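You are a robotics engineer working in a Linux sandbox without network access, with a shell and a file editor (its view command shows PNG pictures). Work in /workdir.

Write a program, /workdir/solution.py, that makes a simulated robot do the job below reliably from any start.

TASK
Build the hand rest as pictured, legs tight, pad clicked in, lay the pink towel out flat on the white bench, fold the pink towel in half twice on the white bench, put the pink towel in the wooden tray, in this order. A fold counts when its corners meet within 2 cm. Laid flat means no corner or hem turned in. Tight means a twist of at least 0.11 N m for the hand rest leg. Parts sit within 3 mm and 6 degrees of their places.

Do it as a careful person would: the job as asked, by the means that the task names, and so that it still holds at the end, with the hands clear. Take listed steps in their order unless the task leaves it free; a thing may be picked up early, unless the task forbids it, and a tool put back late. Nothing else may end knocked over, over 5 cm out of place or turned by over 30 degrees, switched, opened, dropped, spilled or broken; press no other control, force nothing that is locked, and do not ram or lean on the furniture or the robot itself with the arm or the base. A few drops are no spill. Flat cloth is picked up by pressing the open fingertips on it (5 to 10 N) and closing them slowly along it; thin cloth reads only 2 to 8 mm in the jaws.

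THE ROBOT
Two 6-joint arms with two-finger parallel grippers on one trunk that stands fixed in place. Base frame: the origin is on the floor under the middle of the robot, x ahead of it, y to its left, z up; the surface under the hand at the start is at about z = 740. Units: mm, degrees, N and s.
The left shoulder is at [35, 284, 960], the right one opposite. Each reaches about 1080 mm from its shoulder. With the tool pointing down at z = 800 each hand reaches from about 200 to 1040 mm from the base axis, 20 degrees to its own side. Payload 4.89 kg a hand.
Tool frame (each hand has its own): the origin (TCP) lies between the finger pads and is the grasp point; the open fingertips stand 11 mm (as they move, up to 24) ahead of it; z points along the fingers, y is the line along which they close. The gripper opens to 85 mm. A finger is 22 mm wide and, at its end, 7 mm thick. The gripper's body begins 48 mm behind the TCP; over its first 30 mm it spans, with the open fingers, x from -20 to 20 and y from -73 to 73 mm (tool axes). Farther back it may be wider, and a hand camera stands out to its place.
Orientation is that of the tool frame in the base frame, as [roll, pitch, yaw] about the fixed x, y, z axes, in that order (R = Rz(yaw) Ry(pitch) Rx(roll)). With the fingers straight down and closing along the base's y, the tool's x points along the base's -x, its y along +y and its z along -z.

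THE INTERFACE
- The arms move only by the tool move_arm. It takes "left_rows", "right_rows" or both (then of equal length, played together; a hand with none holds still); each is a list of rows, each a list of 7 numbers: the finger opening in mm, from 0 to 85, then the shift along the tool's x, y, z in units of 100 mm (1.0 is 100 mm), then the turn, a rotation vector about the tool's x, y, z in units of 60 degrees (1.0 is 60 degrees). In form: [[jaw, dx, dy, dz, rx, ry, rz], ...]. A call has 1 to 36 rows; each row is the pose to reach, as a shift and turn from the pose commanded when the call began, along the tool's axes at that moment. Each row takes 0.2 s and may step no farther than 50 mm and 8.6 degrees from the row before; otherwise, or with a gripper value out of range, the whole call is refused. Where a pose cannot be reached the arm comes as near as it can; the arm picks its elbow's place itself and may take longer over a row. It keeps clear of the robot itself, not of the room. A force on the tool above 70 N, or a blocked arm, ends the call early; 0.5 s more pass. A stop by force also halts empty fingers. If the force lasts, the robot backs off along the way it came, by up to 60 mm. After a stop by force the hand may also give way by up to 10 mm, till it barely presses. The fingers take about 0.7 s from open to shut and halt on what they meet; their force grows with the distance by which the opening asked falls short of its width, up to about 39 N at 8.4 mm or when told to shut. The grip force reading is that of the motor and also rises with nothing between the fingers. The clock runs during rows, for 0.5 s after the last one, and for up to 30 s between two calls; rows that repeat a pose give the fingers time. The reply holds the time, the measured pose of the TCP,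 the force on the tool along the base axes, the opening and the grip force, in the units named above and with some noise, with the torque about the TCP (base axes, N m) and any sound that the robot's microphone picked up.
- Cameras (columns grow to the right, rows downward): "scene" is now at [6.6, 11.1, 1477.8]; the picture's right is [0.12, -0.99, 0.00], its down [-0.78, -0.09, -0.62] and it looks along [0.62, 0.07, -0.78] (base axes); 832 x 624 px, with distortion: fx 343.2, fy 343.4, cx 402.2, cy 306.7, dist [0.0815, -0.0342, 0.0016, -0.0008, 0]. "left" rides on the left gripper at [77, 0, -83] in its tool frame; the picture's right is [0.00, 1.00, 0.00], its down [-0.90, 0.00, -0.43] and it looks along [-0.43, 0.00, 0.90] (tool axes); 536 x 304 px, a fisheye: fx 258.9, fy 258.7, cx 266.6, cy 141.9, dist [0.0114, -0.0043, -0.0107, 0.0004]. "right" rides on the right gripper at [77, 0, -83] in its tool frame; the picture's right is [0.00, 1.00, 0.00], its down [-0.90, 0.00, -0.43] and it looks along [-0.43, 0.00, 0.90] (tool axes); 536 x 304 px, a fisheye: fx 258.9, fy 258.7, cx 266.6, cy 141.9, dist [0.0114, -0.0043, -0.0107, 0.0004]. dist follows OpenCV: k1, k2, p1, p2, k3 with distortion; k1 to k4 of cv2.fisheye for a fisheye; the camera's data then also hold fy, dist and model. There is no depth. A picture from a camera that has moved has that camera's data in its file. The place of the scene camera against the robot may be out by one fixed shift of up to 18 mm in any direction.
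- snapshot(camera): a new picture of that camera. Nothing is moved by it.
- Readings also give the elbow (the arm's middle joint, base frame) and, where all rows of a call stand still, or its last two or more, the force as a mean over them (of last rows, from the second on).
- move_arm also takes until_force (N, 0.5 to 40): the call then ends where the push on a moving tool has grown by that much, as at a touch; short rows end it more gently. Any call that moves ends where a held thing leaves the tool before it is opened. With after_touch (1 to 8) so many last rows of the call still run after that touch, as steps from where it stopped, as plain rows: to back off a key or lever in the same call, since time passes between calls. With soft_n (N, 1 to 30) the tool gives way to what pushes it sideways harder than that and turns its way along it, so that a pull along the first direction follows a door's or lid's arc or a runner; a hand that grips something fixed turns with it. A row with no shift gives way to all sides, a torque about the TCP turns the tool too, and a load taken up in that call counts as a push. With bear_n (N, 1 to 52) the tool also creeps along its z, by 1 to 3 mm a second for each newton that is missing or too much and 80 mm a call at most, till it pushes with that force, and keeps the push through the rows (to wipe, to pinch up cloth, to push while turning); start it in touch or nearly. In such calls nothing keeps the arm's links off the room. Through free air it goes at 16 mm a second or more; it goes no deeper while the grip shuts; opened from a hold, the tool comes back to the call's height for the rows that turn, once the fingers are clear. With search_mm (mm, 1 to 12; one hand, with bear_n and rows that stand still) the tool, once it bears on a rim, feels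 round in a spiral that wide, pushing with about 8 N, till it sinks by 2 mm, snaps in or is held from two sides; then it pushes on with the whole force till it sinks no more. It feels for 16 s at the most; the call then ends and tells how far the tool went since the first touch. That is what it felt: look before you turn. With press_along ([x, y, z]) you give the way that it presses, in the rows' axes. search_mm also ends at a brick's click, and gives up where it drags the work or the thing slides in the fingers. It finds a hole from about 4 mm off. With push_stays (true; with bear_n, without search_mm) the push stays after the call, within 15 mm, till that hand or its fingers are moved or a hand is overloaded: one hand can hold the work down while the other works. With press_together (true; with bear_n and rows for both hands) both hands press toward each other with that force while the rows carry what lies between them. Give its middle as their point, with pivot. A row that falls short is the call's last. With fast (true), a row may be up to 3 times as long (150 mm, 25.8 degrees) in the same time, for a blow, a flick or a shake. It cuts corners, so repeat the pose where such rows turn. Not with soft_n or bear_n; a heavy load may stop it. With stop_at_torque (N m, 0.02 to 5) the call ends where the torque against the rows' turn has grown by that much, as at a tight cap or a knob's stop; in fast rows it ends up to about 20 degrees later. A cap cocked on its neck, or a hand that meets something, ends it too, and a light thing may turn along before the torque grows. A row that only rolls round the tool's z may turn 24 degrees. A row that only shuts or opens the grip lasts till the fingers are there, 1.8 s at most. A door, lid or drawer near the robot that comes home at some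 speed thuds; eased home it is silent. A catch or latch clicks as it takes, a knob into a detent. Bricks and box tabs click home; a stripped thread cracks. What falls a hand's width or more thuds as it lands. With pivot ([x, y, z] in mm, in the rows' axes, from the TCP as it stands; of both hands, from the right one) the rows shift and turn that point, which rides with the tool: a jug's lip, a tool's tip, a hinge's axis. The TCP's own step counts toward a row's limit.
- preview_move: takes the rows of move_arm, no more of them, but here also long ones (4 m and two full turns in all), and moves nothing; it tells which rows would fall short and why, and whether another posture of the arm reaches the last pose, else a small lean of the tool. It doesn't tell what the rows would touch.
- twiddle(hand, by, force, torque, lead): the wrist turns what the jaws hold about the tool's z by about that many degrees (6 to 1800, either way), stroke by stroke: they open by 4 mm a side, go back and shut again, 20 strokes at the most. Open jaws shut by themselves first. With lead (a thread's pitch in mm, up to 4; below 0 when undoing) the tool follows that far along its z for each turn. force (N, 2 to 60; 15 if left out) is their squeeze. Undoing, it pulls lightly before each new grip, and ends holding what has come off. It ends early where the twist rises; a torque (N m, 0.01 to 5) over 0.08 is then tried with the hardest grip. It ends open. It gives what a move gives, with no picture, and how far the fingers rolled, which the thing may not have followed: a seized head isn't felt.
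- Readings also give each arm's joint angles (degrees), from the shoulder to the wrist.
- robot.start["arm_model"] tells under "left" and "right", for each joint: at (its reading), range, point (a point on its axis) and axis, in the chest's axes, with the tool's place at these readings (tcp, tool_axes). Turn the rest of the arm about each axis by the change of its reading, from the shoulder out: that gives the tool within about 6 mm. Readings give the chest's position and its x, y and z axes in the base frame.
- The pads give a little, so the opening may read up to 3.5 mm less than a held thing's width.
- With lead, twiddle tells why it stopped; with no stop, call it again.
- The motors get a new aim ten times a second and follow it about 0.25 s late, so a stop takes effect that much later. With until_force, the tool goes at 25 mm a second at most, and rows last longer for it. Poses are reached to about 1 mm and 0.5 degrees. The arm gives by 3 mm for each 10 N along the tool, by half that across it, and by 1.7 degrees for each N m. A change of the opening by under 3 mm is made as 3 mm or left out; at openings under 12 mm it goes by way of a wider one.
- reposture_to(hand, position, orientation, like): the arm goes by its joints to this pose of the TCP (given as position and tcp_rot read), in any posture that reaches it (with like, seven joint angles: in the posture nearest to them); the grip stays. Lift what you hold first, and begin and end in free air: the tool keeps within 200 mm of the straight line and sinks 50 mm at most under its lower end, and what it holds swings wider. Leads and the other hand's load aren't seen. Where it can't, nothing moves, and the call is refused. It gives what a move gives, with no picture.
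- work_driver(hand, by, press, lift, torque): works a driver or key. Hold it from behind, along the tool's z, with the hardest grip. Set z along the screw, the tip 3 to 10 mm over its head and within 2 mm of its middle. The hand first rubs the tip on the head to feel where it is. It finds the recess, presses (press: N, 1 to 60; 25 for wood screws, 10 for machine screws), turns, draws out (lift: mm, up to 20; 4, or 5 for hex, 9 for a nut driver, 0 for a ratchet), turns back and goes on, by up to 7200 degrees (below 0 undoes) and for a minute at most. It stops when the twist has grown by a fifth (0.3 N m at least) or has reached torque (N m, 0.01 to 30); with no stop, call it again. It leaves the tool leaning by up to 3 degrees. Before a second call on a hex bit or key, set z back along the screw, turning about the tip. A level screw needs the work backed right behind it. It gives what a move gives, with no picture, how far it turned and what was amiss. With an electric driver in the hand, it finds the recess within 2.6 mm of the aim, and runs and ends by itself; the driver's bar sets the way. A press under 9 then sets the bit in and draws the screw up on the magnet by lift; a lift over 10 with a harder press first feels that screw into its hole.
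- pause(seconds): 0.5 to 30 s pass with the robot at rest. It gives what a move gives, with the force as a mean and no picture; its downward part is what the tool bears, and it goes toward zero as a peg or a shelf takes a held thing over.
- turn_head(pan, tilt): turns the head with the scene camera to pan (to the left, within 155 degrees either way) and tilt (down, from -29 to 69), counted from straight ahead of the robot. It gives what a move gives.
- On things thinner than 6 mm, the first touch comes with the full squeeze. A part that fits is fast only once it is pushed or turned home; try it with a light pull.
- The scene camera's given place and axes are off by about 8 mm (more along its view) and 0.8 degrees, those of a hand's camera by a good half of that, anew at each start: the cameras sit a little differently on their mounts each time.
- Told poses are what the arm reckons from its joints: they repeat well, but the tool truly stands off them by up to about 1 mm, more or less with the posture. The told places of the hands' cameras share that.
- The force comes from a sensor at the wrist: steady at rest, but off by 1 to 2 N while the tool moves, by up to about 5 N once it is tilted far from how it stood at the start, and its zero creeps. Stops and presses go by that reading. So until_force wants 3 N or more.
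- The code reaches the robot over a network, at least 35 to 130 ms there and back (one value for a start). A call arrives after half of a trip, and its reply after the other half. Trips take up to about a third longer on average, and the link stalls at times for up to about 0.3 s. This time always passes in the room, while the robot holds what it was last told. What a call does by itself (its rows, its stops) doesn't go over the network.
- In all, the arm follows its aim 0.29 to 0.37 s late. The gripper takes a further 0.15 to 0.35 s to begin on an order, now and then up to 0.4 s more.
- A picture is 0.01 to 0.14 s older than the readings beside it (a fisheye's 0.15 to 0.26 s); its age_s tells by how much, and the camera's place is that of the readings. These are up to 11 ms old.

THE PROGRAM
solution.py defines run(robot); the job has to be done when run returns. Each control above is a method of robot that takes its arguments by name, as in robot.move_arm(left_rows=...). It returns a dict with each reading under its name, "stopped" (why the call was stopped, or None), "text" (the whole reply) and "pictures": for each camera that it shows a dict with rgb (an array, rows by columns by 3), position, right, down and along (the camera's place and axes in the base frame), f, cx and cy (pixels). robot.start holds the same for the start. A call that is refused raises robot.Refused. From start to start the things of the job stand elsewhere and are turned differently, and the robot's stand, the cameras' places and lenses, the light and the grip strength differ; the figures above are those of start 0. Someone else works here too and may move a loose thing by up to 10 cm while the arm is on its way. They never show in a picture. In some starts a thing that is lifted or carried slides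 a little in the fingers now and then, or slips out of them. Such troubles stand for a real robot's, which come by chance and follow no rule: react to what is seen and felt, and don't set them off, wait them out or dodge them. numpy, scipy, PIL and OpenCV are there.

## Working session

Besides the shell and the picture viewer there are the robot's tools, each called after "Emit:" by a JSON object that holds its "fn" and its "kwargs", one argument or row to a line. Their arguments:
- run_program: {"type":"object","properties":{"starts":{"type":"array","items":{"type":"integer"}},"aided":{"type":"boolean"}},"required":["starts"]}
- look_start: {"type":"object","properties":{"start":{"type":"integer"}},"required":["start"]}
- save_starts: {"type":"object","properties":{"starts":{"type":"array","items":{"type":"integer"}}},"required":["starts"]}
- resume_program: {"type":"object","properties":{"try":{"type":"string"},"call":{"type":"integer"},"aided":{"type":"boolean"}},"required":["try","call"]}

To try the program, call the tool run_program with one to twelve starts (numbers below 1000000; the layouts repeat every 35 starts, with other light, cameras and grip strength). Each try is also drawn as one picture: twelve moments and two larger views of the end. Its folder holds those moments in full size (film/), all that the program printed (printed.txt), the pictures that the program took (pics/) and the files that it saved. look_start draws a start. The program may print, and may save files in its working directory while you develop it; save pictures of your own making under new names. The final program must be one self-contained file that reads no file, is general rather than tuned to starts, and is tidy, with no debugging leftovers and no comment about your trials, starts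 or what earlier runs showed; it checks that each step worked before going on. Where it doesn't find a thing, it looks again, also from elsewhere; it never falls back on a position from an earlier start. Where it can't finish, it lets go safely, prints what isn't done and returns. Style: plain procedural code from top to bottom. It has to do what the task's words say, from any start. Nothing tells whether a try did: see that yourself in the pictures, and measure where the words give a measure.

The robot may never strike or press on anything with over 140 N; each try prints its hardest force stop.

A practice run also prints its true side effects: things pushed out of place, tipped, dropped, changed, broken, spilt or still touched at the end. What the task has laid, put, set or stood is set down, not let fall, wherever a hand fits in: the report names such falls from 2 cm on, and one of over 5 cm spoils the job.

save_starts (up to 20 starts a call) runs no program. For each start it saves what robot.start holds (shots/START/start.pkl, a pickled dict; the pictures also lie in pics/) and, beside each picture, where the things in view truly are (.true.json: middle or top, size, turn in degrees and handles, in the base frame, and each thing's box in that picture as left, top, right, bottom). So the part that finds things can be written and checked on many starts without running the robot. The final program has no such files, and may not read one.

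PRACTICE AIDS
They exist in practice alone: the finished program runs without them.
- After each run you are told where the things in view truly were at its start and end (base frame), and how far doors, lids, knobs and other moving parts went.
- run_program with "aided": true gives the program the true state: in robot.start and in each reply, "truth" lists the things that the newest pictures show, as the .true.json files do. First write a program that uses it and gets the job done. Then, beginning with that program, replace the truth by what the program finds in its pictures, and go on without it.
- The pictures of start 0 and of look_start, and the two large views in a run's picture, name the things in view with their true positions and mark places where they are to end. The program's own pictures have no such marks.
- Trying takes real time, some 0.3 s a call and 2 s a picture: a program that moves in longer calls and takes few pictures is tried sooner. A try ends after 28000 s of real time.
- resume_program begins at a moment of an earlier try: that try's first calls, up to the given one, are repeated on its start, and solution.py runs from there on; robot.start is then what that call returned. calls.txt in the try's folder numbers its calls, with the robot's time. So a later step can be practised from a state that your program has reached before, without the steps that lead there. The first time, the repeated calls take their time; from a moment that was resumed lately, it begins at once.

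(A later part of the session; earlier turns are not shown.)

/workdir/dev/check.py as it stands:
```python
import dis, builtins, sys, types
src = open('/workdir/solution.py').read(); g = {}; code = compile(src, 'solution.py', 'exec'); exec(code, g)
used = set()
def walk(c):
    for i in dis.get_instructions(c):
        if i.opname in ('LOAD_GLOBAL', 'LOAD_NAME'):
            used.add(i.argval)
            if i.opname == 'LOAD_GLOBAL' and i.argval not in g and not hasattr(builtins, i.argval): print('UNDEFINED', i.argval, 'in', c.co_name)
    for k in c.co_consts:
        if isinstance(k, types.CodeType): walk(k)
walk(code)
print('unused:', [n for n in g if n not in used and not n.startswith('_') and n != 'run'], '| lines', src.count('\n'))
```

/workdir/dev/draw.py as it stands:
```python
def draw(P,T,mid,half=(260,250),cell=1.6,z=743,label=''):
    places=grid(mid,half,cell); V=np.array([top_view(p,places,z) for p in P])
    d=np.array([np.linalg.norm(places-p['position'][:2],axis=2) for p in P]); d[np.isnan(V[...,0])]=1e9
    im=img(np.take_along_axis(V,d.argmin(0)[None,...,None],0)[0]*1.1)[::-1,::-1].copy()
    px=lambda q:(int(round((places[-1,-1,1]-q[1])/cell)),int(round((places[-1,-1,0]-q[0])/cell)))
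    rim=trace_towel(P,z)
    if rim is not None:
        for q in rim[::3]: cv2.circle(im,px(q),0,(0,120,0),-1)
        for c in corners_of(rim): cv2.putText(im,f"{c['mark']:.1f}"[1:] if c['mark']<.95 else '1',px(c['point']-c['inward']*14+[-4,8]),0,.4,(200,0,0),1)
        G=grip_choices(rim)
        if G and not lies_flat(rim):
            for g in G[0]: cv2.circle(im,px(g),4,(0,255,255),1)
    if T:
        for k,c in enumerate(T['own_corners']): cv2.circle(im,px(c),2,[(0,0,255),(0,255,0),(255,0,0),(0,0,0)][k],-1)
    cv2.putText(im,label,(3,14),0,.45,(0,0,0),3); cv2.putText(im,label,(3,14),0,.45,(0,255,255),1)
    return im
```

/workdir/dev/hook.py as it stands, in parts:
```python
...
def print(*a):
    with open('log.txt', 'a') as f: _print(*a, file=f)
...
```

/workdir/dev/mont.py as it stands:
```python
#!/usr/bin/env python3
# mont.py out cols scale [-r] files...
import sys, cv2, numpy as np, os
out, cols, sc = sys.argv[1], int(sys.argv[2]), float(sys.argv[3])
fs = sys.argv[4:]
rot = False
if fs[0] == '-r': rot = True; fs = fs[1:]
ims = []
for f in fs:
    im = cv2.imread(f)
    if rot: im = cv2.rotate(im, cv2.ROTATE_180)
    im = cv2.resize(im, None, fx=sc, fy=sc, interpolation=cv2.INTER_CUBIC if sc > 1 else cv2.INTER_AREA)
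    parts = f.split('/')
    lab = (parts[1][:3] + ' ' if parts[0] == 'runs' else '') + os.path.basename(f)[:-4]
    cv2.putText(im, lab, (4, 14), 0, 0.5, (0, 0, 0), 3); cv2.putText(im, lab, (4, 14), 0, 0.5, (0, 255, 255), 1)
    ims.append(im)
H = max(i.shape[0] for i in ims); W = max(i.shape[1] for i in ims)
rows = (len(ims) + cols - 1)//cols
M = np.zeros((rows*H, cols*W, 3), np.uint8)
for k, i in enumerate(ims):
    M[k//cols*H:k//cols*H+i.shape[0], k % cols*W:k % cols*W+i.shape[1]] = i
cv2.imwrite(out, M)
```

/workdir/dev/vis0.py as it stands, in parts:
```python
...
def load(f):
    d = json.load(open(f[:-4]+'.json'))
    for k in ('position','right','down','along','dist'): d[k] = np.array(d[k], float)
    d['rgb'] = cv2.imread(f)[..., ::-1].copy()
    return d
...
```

```bash
cd /workdir; cat src/e_fold.py; cat dev/build.sh; cat dev/hook.py; ls dev; cat dev/r1.py dev/r2.py 2>/dev/null
```

```text
# ---------------------------------------------------------------- folding

TRIM = {'first': 0.0, 'second': 0.0, 'across': 8.0, 'lean1': 30, 'lean2': 30, 'spine': 14, 'lean3': 20}


def lay_doubled(ends, lean, length, drag=30):
    """Lays down cloth that hangs from its crease, which is drawn to the hands' right till it comes to the ends.

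    The loose edges touch down first and stay behind. Tells whether the hands still held it at the end.
    """
    stages = [(length + drag, length + 45), (length + drag, length + 25), (length + drag - 60, length - 25),
              (50, 75), (0, 15)]
    paths = {hand: [tips_at(pose(end[:2] + back * way(end[3] + 90), end[2] + up, end[3], 0, lean))
                    for back, up in stages] for hand, end in ends.items()}
    move({hand: [np.r_[aim(hand)[:2], path[0][2], aim(hand)[3:]], path[0]] for hand, path in paths.items()},
         step=20, hold=2)
    move({hand: path[1:] for hand, path in paths.items()}, step=15)
    held = len(holding_cloth(ends)) == len(ends)
    release(ends)
    return held


def fold_lengthwise(rim):
    """Lifts the flat towel by both ends of its middle line and lays it down doubled."""
    place, _, _ = rectangle(rim)
    corners = sorted((corner['point'] for corner in corners_of(rim)), key=lambda point: point @ way(place[2]))
    near, far = np.mean(corners[:2], 0), np.mean(corners[2:], 0)
    yaw = bearing(far - near)
    aside = TRIM['first'] * way(yaw + 90)
    near_hand, far_hand = HANDS if lane()[1] < 60 else HANDS[::-1]
    grips = {near_hand: near + 20 * way(yaw) + aside, far_hand: far - 20 * way(yaw) + aside}
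    hands = pinch({hand: tips_at(pose(grip, 747, yaw), 40) for hand, grip in grips.items()}, rim)
    if len(hands) == 2:
        span = distance(*grips.values())
        lay_doubled({near_hand: pose(lane(20, -25), BENCH_Z), far_hand: pose(lane(20 + span, -25), BENCH_Z)},
                    TRIM['lean1'], TOWEL[1] / 2)
    elif hands:
        put_back(hands)
    part_hands()


def put_back(hands):
    move({hand: [shifted(aim(hand), [0, 0, -32])] for hand in hands}, step=15)
    release(hands)


def part_hands():
    travel({hand: pose(lane(120, 150 if hand == 'left' else -420), 1060) for hand in HANDS}, 85)


def fold_across(rim):
    """Lifts the doubled towel by its middle and lays it down doubled again."""
    place, _, _ = rectangle(rim)
    grip = place[:2] + TRIM['second'] * way(place[2]) + TRIM['across'] * way(place[2] + 90)
    if pinch({'left': tips_at(pose(grip, 752, place[2] + 90), 50)}, rim, 50):
        lay_doubled({'left': pose(lane(235, 10), BENCH_Z, 90)}, TRIM['lean2'], TOWEL[0] / 2 - 3)


def put_in_tray(rim):
    """Takes the folded towel by its crease and lays it down in the tray."""
    tray = state['tray'] = find_tray()
    place, size, _ = rectangle(rim)
    grip = place[:2] + (size[0] / 2 - TRIM['spine']) * way(place[2]) + 5 * way(place[2] + 90)
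    if pinch({'left': tips_at(pose(grip, 754, place[2] + 90, 0, 20), 55)}, rim, 55):
        lay_doubled({'left': pose(tray[:2] + 82 * way(tray[2]), BOARD_Z, tray[2] + 90)}, TRIM['lean3'], TOWEL[0] / 2 - 3, 15)
#!/bin/bash
cd /workdir
if [ -z "$1" ]; then cat src/[a-z]_*.py > solution.py; else cat src/[a-y]_*.py dev/hook.py dev/$1.py > solution.py; fi
python3 dev/check.py

# ======== dev hooks
import time as _time, traceback as _tb, pickle as _pk, json as _json
_print = print
def print(*a):
    with open('log.txt', 'a') as f: _print(*a, file=f)
np.set_printoptions(precision=1, suppress=True, linewidth=250)
_T = {}; _depth = [0]; _n = [0]
def _s(v):
    if isinstance(v, dict): return '<pic>' if 'rgb' in v else '<reply>' if 'stopped' in v else '{' + ','.join(f'{k}:{_s(x)}' for k, x in v.items()) + '}'
    if isinstance(v, np.ndarray): return str([round(float(x), 1) for x in v.ravel()]).replace(' ', '') if v.size <= 12 else f'<{v.shape}>'
    if isinstance(v, (list, tuple)): return '(' + ' '.join(_s(x) for x in v[:8]) + ')'
    if isinstance(v, float): return f'{v:.2f}'
    if callable(v): return v.__name__
    return str(v)
def _truth(r):
    for t in r.get('truth') or []:
        if 'centre' not in t: continue
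        if t['name'] == 'pink towel':
            key = [t.get('own_corners'), t.get('top_z'), t.get('lies_open')]
            with open('towel.jsonl', 'a') as f: _print(_json.dumps([_n[0], t]), file=f)
            if _T.get(t['name']) != key: print('      TRUE towel', str([[int(x) for x in c] for c in key[0]]).replace(' ', ''), key[1:])
            _T[t['name']] = key; continue
        key = np.array(t['centre'] + [t.get('tilt', 0), 0 if 'leg' in t['name'] else t.get('yaw', 0) % 180])
        old = _T.setdefault(t['name'], [])
        if not any(abs(key - o).max() < 1.5 for o in old):
            if old or any(k in t['name'] for k in ('rest', 'pad', 'tray', 'board')): print('      TRUE', t['name'], t['centre'], t.get('yaw'), t.get('tilt'))
            old.append(key)
class _Robot:
    def __init__(s, r): s.r = r; s.start = r.start; s.Refused = r.Refused; _truth(r.start)
    def __getattr__(s, name):
        def call(**k):
            r = getattr(s.r, name)(**k); _n[0] += 1; _truth(r)
            if name == 'preview_move': return r
            opts = {a: b for a, b in k.items() if 'rows' not in a}
            extra = [l[:150] for l in r['text'].split('\n') if any(w in l for w in ('heard', 'rolled', 'short', 'reach', 'other arm', 'slid', 'left the'))]
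            if name == 'snapshot': print(f'      #{_n[0]} snap', k['camera'], *extra)
            elif opts or r['stopped'] or extra:
                hs = [h for h in HANDS if h + '_rows' in k or k.get('hand') == h]
                print(f'      #{_n[0]} t{r["t"]:.0f}', opts, *[f'{h[0]} {_s(np.array(r[h+"_position"]))} F{_s(np.array(r[h+"_wrist_force"]))} w{r[h+"_width"]}' for h in hs], (r['stopped'] or '')[:110], *[e for e in extra if not e.startswith('stopped')])
            return r
        return call
def _trace(name):
    f = globals()[name]
    def g(*a, **k):
        _depth[0] += 1
        try: out = f(*a, **k)
        finally: _depth[0] -= 1
        print(' ' * _depth[0] + name, _s(a), '->', _s(out)); return out
    globals()[name] = g
for _name in 'calibrate match_block fit spot_legs grasp touch_down seat screw_on_leg lay_deck click_pad find_tray pinch hold_up part_unmoved towel_unmoved can_reach lay_doubled fold_lengthwise fold_across put_in_tray rectangle'.split():
    if _name in globals(): _trace(_name)
L
build.sh
check.py
d1.py
d2.py
draw.py
e1.py
e2.py
e3.py
e4.py
e5.py
e6.py
hook.py
lib0.py
lib1.py
logp.py
mock.py
mont.py
off.py
pick.py
r1.py
r2.py
seq.py
tl.py
vis0.py
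which.py
def run(robot):
    begin(_Robot(robot))
    try:
        survey(); print('mounts', state['mount'])
        build_hand_rest()
        look('right', state['rest'], 350, 90, 30)
        _print('done')
    except Exception as e:
        print(_tb.format_exc()); _print('FAILED', e)
def _corners(tag):
    t = _json.loads(open('towel.jsonl').readlines()[-1])[1]; C = np.array(t['own_corners'])
    print('RESULT', tag, _json.dumps(C.astype(int).tolist()))
def run(robot):
    begin(_Robot(robot))
    try:
        survey()
        for p in (pose((232, -243), 795), pose((500, -243), 795), pose((1300, -243), 795)):
            print(repr(robot.preview_move(right_rows=[row(aim('right'), q, 40) for q in np.linspace(aim('right'), p, 5)[1:]])['text']))
        state['rest'] = np.r_[state['board'][:2] + [45, 92], 0]
        state['tray'] = find_tray()
        rim = lay_flat(); _corners('flat')
        fold_lengthwise(rim); rim = find_towel(lane(190, 45), 60, 400, 745); _corners('fold1')
        fold_across(rim); rim = find_towel(lane(150, 0), 50, 330, 748); _corners('fold2')
        put_in_tray(rim); rim = find_towel(state['tray'][:2], 50, 330, 754); rectangle(rim); _corners('tray')
        _print('done')
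    except Exception as e:
        print(_tb.format_exc()); _print('FAILED', e)
```

View /workdir/start0/pics/000_scene.png

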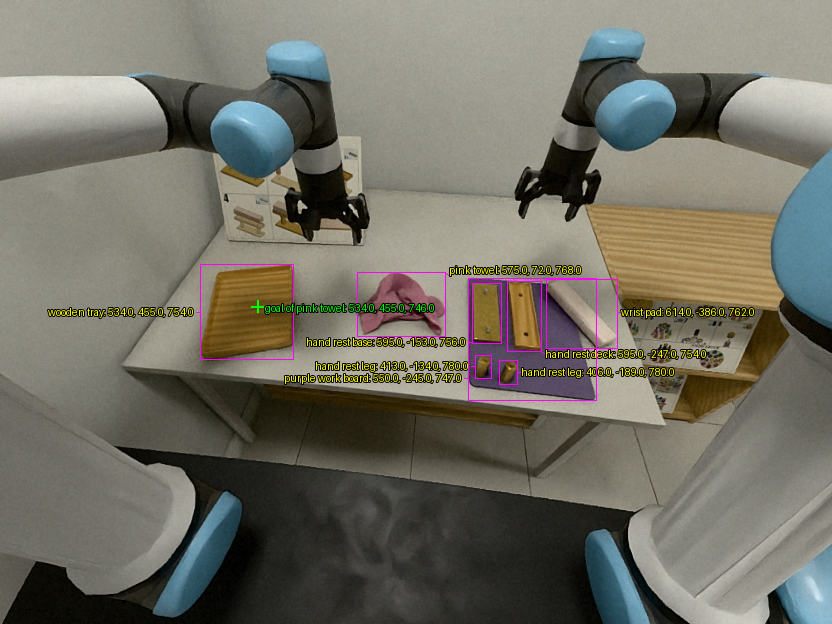

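```bash
cd /workdir; cat dev/L; ls runs | tr '\n' ' '; bash dev/L 015_start105 220 | tail -90
```

```text
#!/bin/bash
grep -v "snap \|darkness" /workdir/runs/$1/log.txt | sed 's/<([0-9, ]*)>//g; s/(<pic>[ <pic>]*)//; s/stopped in row \([0-9]*\) ([a-z]* hand): /row\1 /; s/the force on the tool changed.*/TOUCH/; s/; the commanded.*//; s/^ *//' | cut -c1-${2:-200}
003_start0 004_start0 005_start1 005_start2 005_start3 006_start13 006_start3 006_start4 006_start5 006_start6 006_start8 007_start11 007_start13 007_start15 007_start19 007_start20 007_start24 007_start25 007_start3 007_start4 007_start5 007_start6 007_start8 008_start20 009_start20 010_start20 011_start35 011_start37 011_start42 011_start45 011_start46 011_start53 011_start54 011_start56 011_start62 011_start67 012_start6 013_start103 013_start74 013_start76 013_start79 013_start80 013_start81 013_start87 013_start89 013_start95 013_start96 014_start103 014_start74 014_start76 014_start80 014_start81 014_start87 014_start89 014_start96 015_start105 015_start107 015_start109 015_start111 015_start112 015_start116 015_start123 015_start124 015_start128 015_start138 TRUE towel [[642,232,750],[419,11,749],[639,-110,749],[458,121,743]] [786.0, 0.45]
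TRUE towel [[642,232,750],[419,11,749],[639,-110,749],[458,121,743]] [785.0, 0.45]
rectangle () -> ([537.7,61.3,87.0] [354.1,227.6] 106.01)
can_reach (left [479.6,122.6,769.9,69.2,-14.0,0.0]) -> True
can_reach (right [436.2,8.4,769.9,69.2,14.0,0.0]) -> True
towel_unmoved (left ) -> True
towel_unmoved (right ) -> True
TRUE towel [[640,233,750],[419,12,746],[639,-110,749],[459,121,745]] [785.0, 0.46]
#62 t126 {'until_force': 5} l [479.6,122.7,771.5] F[0.0,-0.4,4.3] w40.0 r [436.0,7.9,769.5] F[0.6,0.6,0.1] w40.0 
TRUE towel [[613,251,749],[428,14,741],[626,-110,749],[450,124,745]] [783.0, 0.46]
#63 t134 {'bear_n': 6} l [479.8,122.5,770.6] F[1.5,-0.4,5.9] w0.7 r [438.1,9.2,768.8] F[1.5,2.5,6.5] w3.2 
TRUE towel [[613,251,749],[427,15,773],[623,-111,749],[444,123,744]] [788.0, 0.47]
pinch ({left:[479.6,122.6,769.9,69.2,-14.0,0.0],right:[436.2,8.4,769.9,69.2,14.0,0.0]} ) -> (right)
TRUE towel [[613,251,749],[428,15,773],[623,-111,749],[444,123,744]] [788.0, 0.47]
TRUE towel [[361,127,877],[394,70,1218],[442,122,1015],[369,19,773]] [1233.0, 0.15]
hold_up ((right)) -> 420
TRUE towel [[475,71,752],[761,70,747],[626,133,743],[403,-70,746]] [779.0, 0.4]
TRUE towel [[475,71,751],[779,56,753],[625,133,743],[403,-70,746]] [778.0, 0.41]
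TRUE towel [[475,71,751],[780,47,754],[625,133,743],[403,-70,746]] [778.0, 0.41]
rectangle () -> ([570.0,63.9,16.0] [398.8,165.1] 109.93)
can_reach (left [763.5,53.7,770.5,14.7,0.0,0.0]) -> True
can_reach (right [552.8,-1.4,770.5,14.7,0.0,0.0]) -> False
can_reach (left [766.1,54.4,770.4,14.7,-7.0,0.0]) -> True
can_reach (right [550.2,-2.1,770.4,14.7,7.0,0.0]) -> False
can_reach (left [768.8,55.1,769.9,14.7,-14.0,0.0]) -> True
can_reach (right [547.6,-2.8,769.9,14.7,14.0,0.0]) -> False
can_reach (left [617.7,149.6,770.4,144.1,-7.0,0.0]) -> True
can_reach (right [764.7,43.2,770.4,144.1,7.0,0.0]) -> True
towel_unmoved (left ) -> True
towel_unmoved (right ) -> True
TRUE towel [[472,69,746],[779,43,755],[625,133,743],[403,-70,746]] [778.0, 0.41]
#88 t177 {'until_force': 5} l [618.4,149.2,771.1] F[-0.3,-0.1,0.9] w40.3 r [764.3,43.1,771.1] F[0.7,0.2,0.2] w40.0 
TRUE towel [[474,75,751],[774,39,750],[633,139,745],[406,-71,746]] [776.0, 0.41]
#89 t184 {'bear_n': 6} l [618.2,148.6,770.1] F[-0.5,-1.0,6.0] w10.1 r [763.8,43.8,767.1] F[-0.6,0.2,6.1] w6.5 
TRUE towel [[477,75,751],[774,39,787],[633,143,773],[412,-72,746]] [798.0, 0.42]
pinch ({left:[617.7,149.6,770.4,144.1,-7.0,0.0],right:[764.7,43.2,770.4,144.1,7.0,0.0]} ) -> (left right)
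TRUE towel [[425,-51,790],[391,-46,1143],[404,133,1131],[392,199,780]] [1153.0, 0.12]
TRUE towel [[422,-57,790],[392,-59,1143],[405,146,1131],[383,207,779]] [1154.0, 0.08]
#92 t192 {'until_force': 3} l [391.5,158.4,1159.1] F[0.2,-1.4,0.1] w4.0 r [390.4,-46.2,1159.4] F[-0.3,1.9,0.1] w4.3 row7 TOUCH
hold_up ((left right)) -> 345.00
TRUE towel [[387,-76,747],[714,-57,797],[722,147,776],[370,202,746]] [807.0, 0.89]
TRUE towel [[387,-76,747],[761,-52,750],[743,220,745],[370,202,746]] [750.0, 1.0]
rectangle () -> ([565.6,74.6,3.4] [383.1,279.7] 7.65)
RESULT flat [[387, -76, 747], [761, -52, 750], [743, 220, 745], [370, 202, 746]]
rectangle () -> ([565.6,74.6,3.4] [383.1,279.7] 7.65)
towel_unmoved (left ) -> True
towel_unmoved (right ) -> True
#106 t220 {'until_force': 5} l [398.9,64.7,769.1] F[-0.5,-0.1,0.7] w40.0 r [735.0,84.9,769.6] F[-1.0,1.2,-0.4] w40.0 
TRUE towel [[385,-59,747],[758,-35,750],[746,207,746],[368,184,746]] [756.0, 0.93]
#107 t224 {'bear_n': 6} l [399.1,64.1,767.3] F[1.4,-0.8,5.7] w4.0 r [735.6,85.1,767.8] F[-0.2,-0.1,5.6] w4.3 
TRUE towel [[384,-49,747],[757,-26,751],[745,198,746],[368,175,746]] [793.0, 0.85]
pinch ({left:[398.5,64.5,769.5,3.4,0.0,0.0],right:[735.1,84.6,769.5,3.4,0.0,0.0]} ) -> (left right)
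TRUE towel [[371,199,799],[740,184,799],[746,211,803],[371,224,801]] [935.0, 0.1]
TRUE towel [[368,142,743],[743,143,743],[746,157,745],[369,157,749]] [765.0, 0.52]
TRUE towel [[368,142,743],[743,144,743],[746,157,745],[369,157,749]] [769.0, 0.51]
lay_doubled ({left:[391.8,31.5,740.0,0.0,0.0,0.0],right:[729.0,31.5,740.0,0.0,0.0,0.0]} 30 139.50) -> True
fold_lengthwise () -> None
RESULT fold1 [[368, 142, 743], [743, 144, 743], [746, 157, 745], [369, 157, 749]]
rectangle () -> ([557.0,94.3,0.3] [385.8,144.2] 11.34)
towel_unmoved (left ) -> True
#122 t256 {'until_force': 5} l [556.8,102.2,772.9] F[-0.3,-0.3,1.0] w50.4 
TRUE towel [[394,147,743],[719,150,743],[722,164,745],[395,162,749]] [777.0, 0.43]
#123 t260 {'bear_n': 6} l [557.5,102.0,771.5] F[-1.1,-0.1,7.0] w8.5 
TRUE towel [[405,149,743],[708,154,743],[710,168,745],[406,164,749]] [812.0, 0.41]
pinch ({left:[557.0,102.3,773.0,90.3,0.0,0.0]}  50) -> (left)
TRUE towel [[369,125,806],[381,123,804],[400,138,807],[357,136,818]] [992.0, 0.08]
TRUE towel [[439,119,750],[445,118,746],[461,141,743],[441,130,760]] [777.0, 0.26]
TRUE towel [[439,119,750],[444,119,746],[461,141,743],[441,130,760]] [775.0, 0.27]
lay_doubled ({left:[606.8,66.5,740.0,90.0,0.0,0.0]} 30 184.50) -> True
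fold_across () -> None
RESULT fold2 [[439, 119, 750], [444, 119, 746], [461, 141, 743], [441, 130, 760]]
match_block (  (270 200)) -> ([535.8,458.5,18.0] 0.936864)
match_block (  (270 200)) -> ([535.8,454.5,18.0] 0.9798382)
fit (  [535.8,454.5,18.0] yellowness) -> ([534.7,455.5,17.4] 0.93)
find_tray () -> [534.7,455.5,17.4]
rectangle () -> ([535.3,63.8,-1.7] [197.5,149.1] 10.80)
towel_unmoved (left ) -> True
#141 t297 {'until_force': 5} l [627.1,66.2,772.5] F[0.5,0.3,1.6] w55.3 
TRUE towel [[453,119,751],[458,118,746],[475,140,743],[459,128,761]] [785.0, 0.26]
#142 t300 {'bear_n': 6} l [626.1,65.5,771.9] F[-0.4,-1.1,8.2] w10.1 
TRUE towel [[463,120,751],[467,119,746],[484,141,743],[468,129,761]] [809.0, 0.24]
pinch ({left:[627.0,66.0,772.8,88.3,0.0,20.0]}  55) -> (left)
TRUE towel [[389,464,809],[394,466,806],[420,486,810],[381,465,820]] [996.0, 0.08]
TRUE towel [[438,476,759],[439,478,753],[452,500,749],[442,480,769]] [804.0, 0.24]
TRUE towel [[438,477,758],[439,478,753],[452,500,749],[441,480,768]] [792.0, 0.26]
lay_doubled ({left:[613.0,480.0,746.0,107.4,0.0,0.0]} 20 184.50 15) -> True
put_in_tray () -> None
#148 t319 {} l [535.3,538.4,956.9] F[0.2,0.2,1.0] w85.1 row8 the arm was blocked
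rectangle () -> ([548.3,450.2,17.3] [195.5,144.5] 13.17)
RESULT tray [[438, 477, 758], [439, 478, 753], [452, 500, 749], [441, 480, 768]]
```

```bash
cd /workdir; grep -l "blocked" runs/*/log.txt; grep -h "blocked" runs/*/log.txt | cut -c1-200; tail -12 runs/015_start105/calls.txt | cut -c1-300; cat runs/015_start105/printed.txt | tail; ls runs/015_start105 runs/015_start105/film; ls runs/015_start105/pics | wc -l
```

```text
runs/012_start6/log.txt
runs/015_start105/log.txt
runs/015_start112/log.txt
0 0 0 0 True 192 stopped in row 17 (left hand): the arm was blocked (arm near the other arm); the commanded pose is now the measured one  22.8 42.6
      #148 t319 {} l [535.3,538.4,956.9] F[0.2,0.2,1.0] w85.1 stopped in row 8 (left hand): the arm was blocked; the commanded pose is now the measured one
      #129 t268 {} l [597.9,468.3,952.8] F[-0.4,0.6,-0.2] w85.2 stopped in row 8 (left hand): the arm was blocked (forearm on something outside); the commanded pose is now th
145 300.4 s move_arm
146 301.7 s move_arm
147 309.0 s move_arm
148 314.3 s move_arm
149 315.6 s move_arm
150 317.1 s move_arm
151 319.1 s move_arm
152 319.2 s snapshot
153 321.1 s move_arm
154 321.1 s snapshot
155 323.2 s move_arm
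156 323.3 s snapshot
done
runs/015_start105:
calls.txt
film
film.png
log.txt
pics
printed.txt
solution.py
towel.jsonl

runs/015_start105/film:
00_0s.png
01_14s.png
02_38s.png
03_61s.png
04_83s.png
05_104s.png
06_134s.png
07_162s.png
08_198s.png
09_236s.png
10_281s.png
11_323s.png
96
```

```bash
cd /workdir; cat dev/off.py; cat dev/mock.py; cat dev/seq.py; cat /tmp/t5.py
```

```text
import glob, json, re, sys, time
for f in sorted(glob.glob('/workdir/src/[a-y]_*.py')): exec(compile(open(f).read(), f, 'exec'))
np.set_printoptions(precision=2, suppress=True, linewidth=200)
def reset(): state['mount'] = {c: np.zeros(9) for c in (*HANDS, 'scene')}
reset()
def loadpic(f):
    d = json.load(open(f[:-4]+'.json')); d['rgb'] = cv2.imread(f)[..., ::-1].copy()
    return dict(develop(f[:-4].split('_')[-1], d), file=f)
def pics(run, cam): return [loadpic(f) for f in sorted(glob.glob(f'{run}/pics/*_{cam}.png'), key=lambda f: int(f.split('/')[-1].split('_')[0]))]
def runs(g): return sorted(glob.glob('/workdir/runs/'+g+'*'), key=lambda s: [int(x) for x in re.findall(r'\d+', s)])
def img(rgb): return np.uint8(np.clip(np.nan_to_num(rgb)[..., ::-1]*210, 0, 255)).copy()
def sheet(ims, cols, out='/workdir/w/a.png'):
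    H = max(i.shape[0] for i in ims); W = max(i.shape[1] for i in ims)
    M = np.zeros((-(-len(ims)//cols)*H, cols*W, 3), np.uint8)
    for k, i in enumerate(ims): M[k//cols*H:k//cols*H+i.shape[0], k % cols*W:k % cols*W+i.shape[1]] = i
    cv2.imwrite(out, M)
# dry run with a kinematic fake robot: catches crashes and row-limit violations only
import sys, os; os.chdir('/tmp'); exec(open('/workdir/solution.py').read())
class Mock:
    Refused = ValueError
    def __init__(s):
        s.P = {h: np.array([500., 200 if h == 'left' else -200, 1020]) for h in HANDS}; s.R = {h: FINGERS_DOWN.copy() for h in HANDS}; s.w = {h: 85 for h in HANDS}; s.t = 0; s.start = s.rep(); s.thing = 4
    def rep(s, stop=None):
        r = {'t': s.t, 'stopped': stop, 'text': 'snap'}
        for h in HANDS: r.update({h+'_position': s.P[h].tolist(), h+'_tcp_rot': Rotation.from_matrix(s.R[h]).as_euler('xyz', degrees=True).tolist(), h+'_wrist_force': [0, 0, 0], h+'_width': s.w[h], h+'_joint angles': [0]*7})
        return r
    def pause(s, **k): return s.rep()
    def preview_move(s, **k): return s.rep()
    def twiddle(s, **k): return s.rep('rose to the torque')
    def move_arm(s, **k):
        for h in HANDS:
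            if h+'_rows' not in k: continue
            P0, R0 = s.P[h].copy(), s.R[h].copy(); n = len(k[h+'_rows']); assert n <= 36
            for r in k[h+'_rows']:
                P = P0+R0@r[1:4]*100; R = R0@Rotation.from_rotvec(np.array(r[4:])*60, degrees=True).as_matrix()
                assert np.linalg.norm(P-s.P[h]) <= 50 and np.degrees(Rotation.from_matrix(R.T@s.R[h]).magnitude()) <= 8.6 and 0 <= r[0] <= 85
                s.P[h], s.R[h], s.w[h] = P, R, max(r[0], s.thing)
        s.t += n*.2+.5
        if k.get('until_force') == 3: return s.rep('force')
        return s.rep()
m = Mock(); begin(m); state.update(board=np.array([550., -245, 0]), rest=np.array([595., -153, 0]), tray=np.array([534., 455, 17]))
def rect(c, a, b):
    K = np.array([(-a, -b), (a, -b), (a, b), (-a, b), (-a, -b)])/2+c
    return np.vstack([np.linspace(p, q, int(distance(p, q)/2), endpoint=False) for p, q in zip(K, K[1:])])
towel_unmoved = part_unmoved = lambda *a: True
find_tray = lambda *a: state['tray']
exec(open('/workdir/dev/off.py').read()); exec(open('/workdir/dev/draw.py').read())
def states(run):
    """[(pictures, truth, pinch points that followed)]"""
    reset(); P=pics(run,'left')
    if len(P)<7: return []
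    b,q=calibrate(P[1:4],spot_board(P[1:3])); state['board']=b
    TT=[json.loads(l) for l in open(run+'/towel.jsonl')] if glob.glob(run+'/towel.jsonl') else []
    num=lambda p:int(p['file'].split('/')[-1].split('_')[0])
    log=open(run+'/log.txt').read().split('\n') if glob.glob(run+'/log.txt') else []
    snaps=[(int(re.search(r'#(\d+)',l).group(1)),i) for i,l in enumerate(log) if 'snap left' in l]
    out=[]; i=4
    while i+2<len(P):
        a,bb,c=[p['position'] for p in P[i:i+3]]
        if a[2]>1020 and abs(a[0]-c[0])<25 and bb[0]-a[0]>30 and a[1]>bb[1]>c[1] and abs(a[2]-c[2])<25:
            T=None; G=[]
            if snaps:
                n,li=snaps[i+1]; T=([t for k,t in TT if k<=n] or [None])[-1]
                nx=[l for l in log[li:] if l.strip().startswith('pinch')]
                if nx: G=[(h,np.array(eval(v))) for h,v in re.findall(r'(left|right):(\[[^\]]*\])',nx[0])]
            out.append((P[i:i+3],T,G)); i+=3
        else: i+=1
    return out
if __name__=='__main__':
    ims=[]; cols=int(sys.argv[2]); cell=float(sys.argv[3]); 
    for run in runs(sys.argv[1]):
        if len(sys.argv)>4 and run.split('start')[-1] not in sys.argv[4:]: continue
        S=states(run); r=[]
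        for k,(P,T,G) in enumerate(S[:cols]):
            mid=np.mean([p['position'][:2] for p in P],0)+[30,0]; half=(255,240)
            im=draw(P,T,mid,half,cell,label=f"{run.split('start')[-1]}.{k}")
            for h,g in G:
                t=g[:3]+22*tool_axes(g)[:,2]; px=lambda q:(int((mid[1]+half[1]-q[1])/cell),int((mid[0]+half[0]-q[0])/cell))
                cv2.line(im,px(t[:2]+20*way(g[3]+90)),px(t[:2]-20*way(g[3]+90)),(0,0,0) if h=='left' else (255,255,255),2)
            r.append(im)
        if r: ims+=r+[r[0]*0]*(cols-len(r))
    sheet(ims,cols)
exec(open('/workdir/dev/mock.py').read())
seq=[rect(lane(170),150,190),rect(lane(170),340,279),rect(lane(187),375,279)]
find_towel=lambda *a: seq.pop(0)
rim=lay_flat(); _print(m.t); fold_lengthwise(rim); fold_across(rect(lane(187,45),375,140)); put_in_tray(rect(lane(150,0),190,140)); _print(m.t)
m.thing=24; _print(seat(pose((400,-200),800),pose((600,-150),815),pose((580,-150),811),LEG))
```

```bash
cd /workdir; python3 dev/mont.py w/a.png 2 0.8 runs/015_start105/film/11_323s.png runs/015_start105/film/10_281s.png runs/015_start112/film/11_*.png runs/015_start112/film/10_*.png; ls shots | head -50 | tr '\n' ' '; python3 -c "
import pickle
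d=pickle.load(open('shots/0/start.pkl','rb')); print(d.keys()); print(d['arm_model']['left'])"; cat shots/0/pics/*scene*.true.json | head -60
```

```text
0 1 10 11 12 13 14 15 16 17 18 19 2 20 21 22 23 24 25 26 27 28 29 3 30 31 32 33 34 4 5 6 7 8 9 dict_keys(['stopped', 'text', 't', 'left_position', 'left_tcp_rot', 'left_wrist_force', 'left_ft_torque', 'left_width', 'left_grip_force', 'left_joint angles', 'left_elbow', 'right_position', 'right_tcp_rot', 'right_wrist_force', 'right_ft_torque', 'right_width', 'right_grip_force', 'right_joint angles', 'right_elbow', 'chest position', 'chest axes', 'head pan, tilt', 'pictures', 'arm_model'])
{'at': [10.38, 3.13, 0.0, 104.57, 107.74, 90.0, 10.4], 'range': [[-170.0, 170.0], [-95.0, 112.0], [0.0, 0.0], [2.0, 164.0], [-66.0, 273.0], [-170.0, 170.0], [-175.0, 175.0]], 'point': [[60.0, 420.0, 0.0], [35.1, 284.3, 0.0], [35.1, 284.3, 0.0], [81.5, 408.9, 424.4], [448.9, 341.6, 305.2], [426.0, 216.7, 305.2], [524.4, 198.7, 205.3]], 'axis': [[0.0, 0.0, -1.0], [0.1803, 0.9836, 0.0], [0.0, 0.0, 0.0], [0.1803, 0.9836, 0.0], [-0.1803, -0.9836, 0.0], [0.9836, -0.1803, 0.0008], [-0.0008, 0.0001, 1.0]], 'slides': [False, False, False, False, False, False, False], 'tcp': [524.5, 198.7, 63.3], 'tool_axes': [[-1.0, -0.0002, -0.0008], [-0.0002, 1.0, -0.0001], [0.0008, -0.0001, -1.0]]}
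{"time_s": 0.0, "things": [{"name": "hand rest deck", "centre": [595.0, -247.0, 754.0], "size": [210.0, 58.0, 16.0], "yaw": 0.0, "tilt": 0, "foot_top_z": [746.0, 762.0], "box": [507, 281, 541, 351]}, {"name": "hand rest leg", "centre": [406.0, -189.0, 780.0], "size": [24.0, 24.0, 69.0], "yaw": 178.0, "tilt": 0, "foot_top_z": [746.0, 815.0], "box": [499, 360, 517, 384]}, {"name": "hand rest leg", "centre": [413.0, -134.0, 780.0], "size": [24.0, 24.0, 69.0], "yaw": 120.0, "tilt": 0, "foot_top_z": [746.0, 815.0], "box": [475, 355, 491, 378]}, {"name": "wrist pad", "centre": [614.0, -386.0, 762.0], "size": [202.0, 50.0, 32.0], "yaw": 30.0, "tilt": 5, "foot_top_z": [740.0, 784.0], "box": [546, 279, 617, 348]}, {"name": "pink towel", "centre": [575.0, 72.0, 768.0], "corners": [[490.0, 154.0, 743.0], [506.0, -35.0, 744.0], [607.0, -29.0, 759.0], [587.0, 177.0, 743.0]], "top_z": 829.0, "own_corners": [[490.0, 154.0, 743.0], [628.0, 97.0, 743.0], [506.0, -35.0, 744.0], [587.0, 177.0, 743.0]], "lies_open": 0.2, "box": [357, 272, 445, 336]}, {"name": "white bench", "top": [745.0, 90.0, 740.0], "size": [1190.0, 790.0], "yaw": 90.0}, {"name": "wooden tray", "top": [534.0, 455.0, 746.0], "size": [188.0, 258.0], "yaw": -73.0}, {"name": "hand rest base", "centre": [595.0, -153.0, 756.0], "size": [190.0, 66.0, 21.0], "yaw": 0.0, "tilt": 0, "foot_top_z": [746.0, 767.0], "box": [472, 283, 501, 343]}, {"name": "purple work board", "centre": [550.0, -245.0, 747.0], "size": [270.0, 340.0, 14.0], "yaw": -90.0, "tilt": 0, "foot_top_z": [740.0, 754.0], "box": [468, 278, 596, 400]}, {"name": "wooden tray", "centre": [534.0, 455.0, 754.0], "size": [200.0, 270.0, 28.0], "yaw": -73.0, "tilt": 0, "foot_top_z": [740.0, 768.0], "box": [200, 264, 293, 359]}]}
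```

View /workdir/w/a.png

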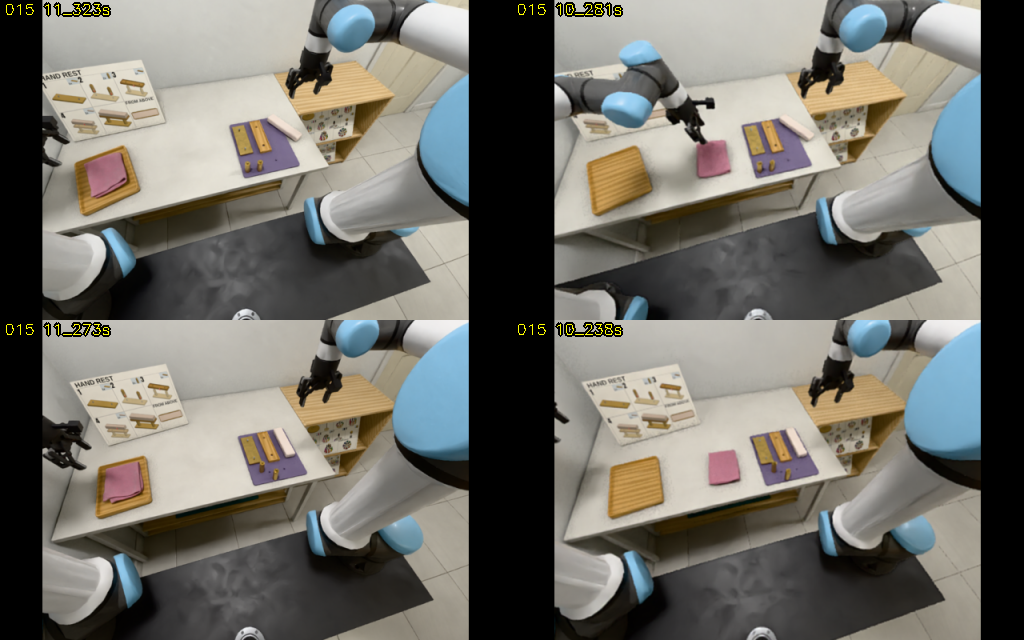

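```bash
cd /workdir; cat > /tmp/w1.py <<'E'
import json,glob,numpy as np
for s in range(35):
    T=json.load(open(glob.glob(f'shots/{s}/pics/*scene*.true.json')[0]))['things']
    g=lambda n:[t for t in T if t['name']==n]
    b=g('white bench')[0]; bd=g('purple work board')[0]['centre']; tr=[t for t in g('wooden tray') if 'centre' in t][0]; tw=g('pink towel')[0]
    print(s,'bench',b['top'][:2],b['size'],b['yaw'],'left',b['top'][1]+b['size'][0]/2,'board',bd[:2],'tray',tr['centre'][:2],tr['yaw'],'rel',np.subtract(tr['centre'][:2],bd[:2]),'towel rel',np.subtract(tw['centre'][:2],bd[:2]), set(t['name'] for t in T)-{'white bench','purple work board','wooden tray','pink towel','hand rest deck','hand rest leg','wrist pad','hand rest base'})
E
python3 /tmp/w1.py
```

```text
0 bench [745.0, 90.0] [1190.0, 790.0] 90.0 left 685.0 board [550.0, -245.0] tray [534.0, 455.0] -73.0 rel [-16. 700.] towel rel [ 25. 317.] set()
1 bench [745.0, 40.0] [1190.0, 790.0] 90.0 left 635.0 board [550.0, -295.0] tray [527.0, 393.0] -110.0 rel [-23. 688.] towel rel [ -9. 378.] set()
2 bench [745.0, 190.0] [1190.0, 790.0] 90.0 left 785.0 board [550.0, -145.0] tray [538.0, 502.0] -119.0 rel [-12. 647.] towel rel [ 46. 348.] set()
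3 bench [695.0, 90.0] [1190.0, 790.0] 90.0 left 685.0 board [500.0, -245.0] tray [489.0, 362.0] -105.0 rel [-11. 607.] towel rel [-32. 311.] {'leaflet'}
4 bench [695.0, 140.0] [1190.0, 790.0] 90.0 left 735.0 board [500.0, -195.0] tray [504.0, 504.0] -108.0 rel [  4. 699.] towel rel [-68. 360.] {'leaflet'}
5 bench [695.0, 90.0] [1190.0, 790.0] 90.0 left 685.0 board [500.0, -245.0] tray [475.0, 437.0] -104.0 rel [-25. 682.] towel rel [-33. 393.] {'leaflet'}
6 bench [595.0, 40.0] [1190.0, 790.0] 90.0 left 635.0 board [400.0, -295.0] tray [382.0, 307.0] -79.0 rel [-18. 602.] towel rel [-14. 325.] {'leaflet'}
7 bench [795.0, 40.0] [1190.0, 790.0] 90.0 left 635.0 board [600.0, -295.0] tray [583.0, 401.0] -83.0 rel [-17. 696.] towel rel [ 14. 355.] set()
8 bench [695.0, 190.0] [1190.0, 790.0] 90.0 left 785.0 board [500.0, -145.0] tray [505.0, 545.0] -101.0 rel [  5. 690.] towel rel [ 31. 393.] {'leaflet'}
9 bench [745.0, 140.0] [1190.0, 790.0] 90.0 left 735.0 board [550.0, -195.0] tray [503.0, 459.0] -93.0 rel [-47. 654.] towel rel [  0. 308.] {'leaflet'}
10 bench [745.0, 90.0] [1190.0, 790.0] 90.0 left 685.0 board [550.0, -245.0] tray [531.0, 380.0] -66.0 rel [-19. 625.] towel rel [-66. 311.] {'leaflet'}
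11 bench [795.0, 140.0] [1190.0, 790.0] 90.0 left 735.0 board [600.0, -195.0] tray [610.0, 482.0] -85.0 rel [ 10. 677.] towel rel [-24. 370.] set()
12 bench [745.0, 90.0] [1190.0, 790.0] 90.0 left 685.0 board [550.0, -245.0] tray [561.0, 460.0] -106.0 rel [ 11. 705.] towel rel [ 23. 328.] {'leaflet'}
13 bench [695.0, 190.0] [1190.0, 790.0] 90.0 left 785.0 board [500.0, -145.0] tray [495.0, 567.0] -81.0 rel [ -5. 712.] towel rel [-62. 383.] {'leaflet'}
14 bench [745.0, 40.0] [1190.0, 790.0] 90.0 left 635.0 board [550.0, -295.0] tray [569.0, 373.0] -72.0 rel [ 19. 668.] towel rel [ 17. 337.] {'leaflet'}
15 bench [645.0, 90.0] [1190.0, 790.0] 90.0 left 685.0 board [450.0, -245.0] tray [479.0, 342.0] -97.0 rel [ 29. 587.] towel rel [-32. 271.] {'leaflet'}
16 bench [695.0, 140.0] [1190.0, 790.0] 90.0 left 735.0 board [500.0, -195.0] tray [515.0, 518.0] -105.0 rel [ 15. 713.] towel rel [ 10. 290.] {'leaflet'}
17 bench [645.0, 190.0] [1190.0, 790.0] 90.0 left 785.0 board [450.0, -145.0] tray [459.0, 530.0] -113.0 rel [  9. 675.] towel rel [  0. 373.] {'leaflet'}
18 bench [745.0, -10.0] [1190.0, 790.0] 90.0 left 585.0 board [550.0, -345.0] tray [518.0, 337.0] -97.0 rel [-32. 682.] towel rel [ 34. 333.] {'leaflet'}
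19 bench [595.0, 90.0] [1190.0, 790.0] 90.0 left 685.0 board [400.0, -245.0] tray [399.0, 386.0] -62.0 rel [ -1. 631.] towel rel [ 23. 327.] {'leaflet'}
20 bench [795.0, -10.0] [1190.0, 790.0] 90.0 left 585.0 board [600.0, -345.0] tray [626.0, 356.0] -103.0 rel [ 26. 701.] towel rel [-19. 384.] set()
21 bench [645.0, 140.0] [1190.0, 790.0] 90.0 left 735.0 board [450.0, -195.0] tray [435.0, 495.0] -100.0 rel [-15. 690.] towel rel [ -5. 272.] set()
22 bench [695.0, 90.0] [1190.0, 790.0] 90.0 left 685.0 board [500.0, -245.0] tray [537.0, 417.0] -92.0 rel [ 37. 662.] towel rel [-68. 319.] {'leaflet'}
23 bench [695.0, 190.0] [1190.0, 790.0] 90.0 left 785.0 board [500.0, -145.0] tray [497.0, 481.0] -81.0 rel [ -3. 626.] towel rel [-40. 364.] {'leaflet'}
24 bench [745.0, 140.0] [1190.0, 790.0] 90.0 left 735.0 board [550.0, -195.0] tray [508.0, 450.0] -96.0 rel [-42. 645.] towel rel [  7. 360.] {'leaflet'}
25 bench [745.0, 190.0] [1190.0, 790.0] 90.0 left 785.0 board [550.0, -145.0] tray [534.0, 546.0] -67.0 rel [-16. 691.] towel rel [  6. 359.] {'leaflet'}
26 bench [645.0, 90.0] [1190.0, 790.0] 90.0 left 685.0 board [450.0, -245.0] tray [420.0, 452.0] -94.0 rel [-30. 697.] towel rel [-16. 362.] {'leaflet'}
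27 bench [695.0, 40.0] [1190.0, 790.0] 90.0 left 635.0 board [500.0, -295.0] tray [536.0, 347.0] -85.0 rel [ 36. 642.] towel rel [-45. 396.] {'leaflet'}
28 bench [745.0, 140.0] [1190.0, 790.0] 90.0 left 735.0 board [550.0, -195.0] tray [540.0, 508.0] -63.0 rel [-10. 703.] towel rel [-74. 336.] {'leaflet'}
29 bench [745.0, 90.0] [1190.0, 790.0] 90.0 left 685.0 board [550.0, -245.0] tray [551.0, 352.0] -88.0 rel [  1. 597.] towel rel [-77. 337.] {'leaflet'}
30 bench [645.0, 90.0] [1190.0, 790.0] 90.0 left 685.0 board [450.0, -245.0] tray [457.0, 451.0] -60.0 rel [  7. 696.] towel rel [ -6. 314.] {'leaflet'}
31 bench [695.0, 40.0] [1190.0, 790.0] 90.0 left 635.0 board [500.0, -295.0] tray [536.0, 386.0] -84.0 rel [ 36. 681.] towel rel [ 59. 342.] {'leaflet'}
32 bench [795.0, 40.0] [1190.0, 790.0] 90.0 left 635.0 board [600.0, -295.0] tray [557.0, 322.0] -89.0 rel [-43. 617.] towel rel [ 27. 332.] set()
33 bench [745.0, 40.0] [1190.0, 790.0] 90.0 left 635.0 board [550.0, -295.0] tray [498.0, 409.0] -89.0 rel [-52. 704.] towel rel [  3. 317.] {'leaflet'}
34 bench [695.0, 90.0] [1190.0, 790.0] 90.0 left 685.0 board [500.0, -245.0] tray [484.0, 389.0] -82.0 rel [-16. 634.] towel rel [ 19. 321.] {'leaflet'}
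```

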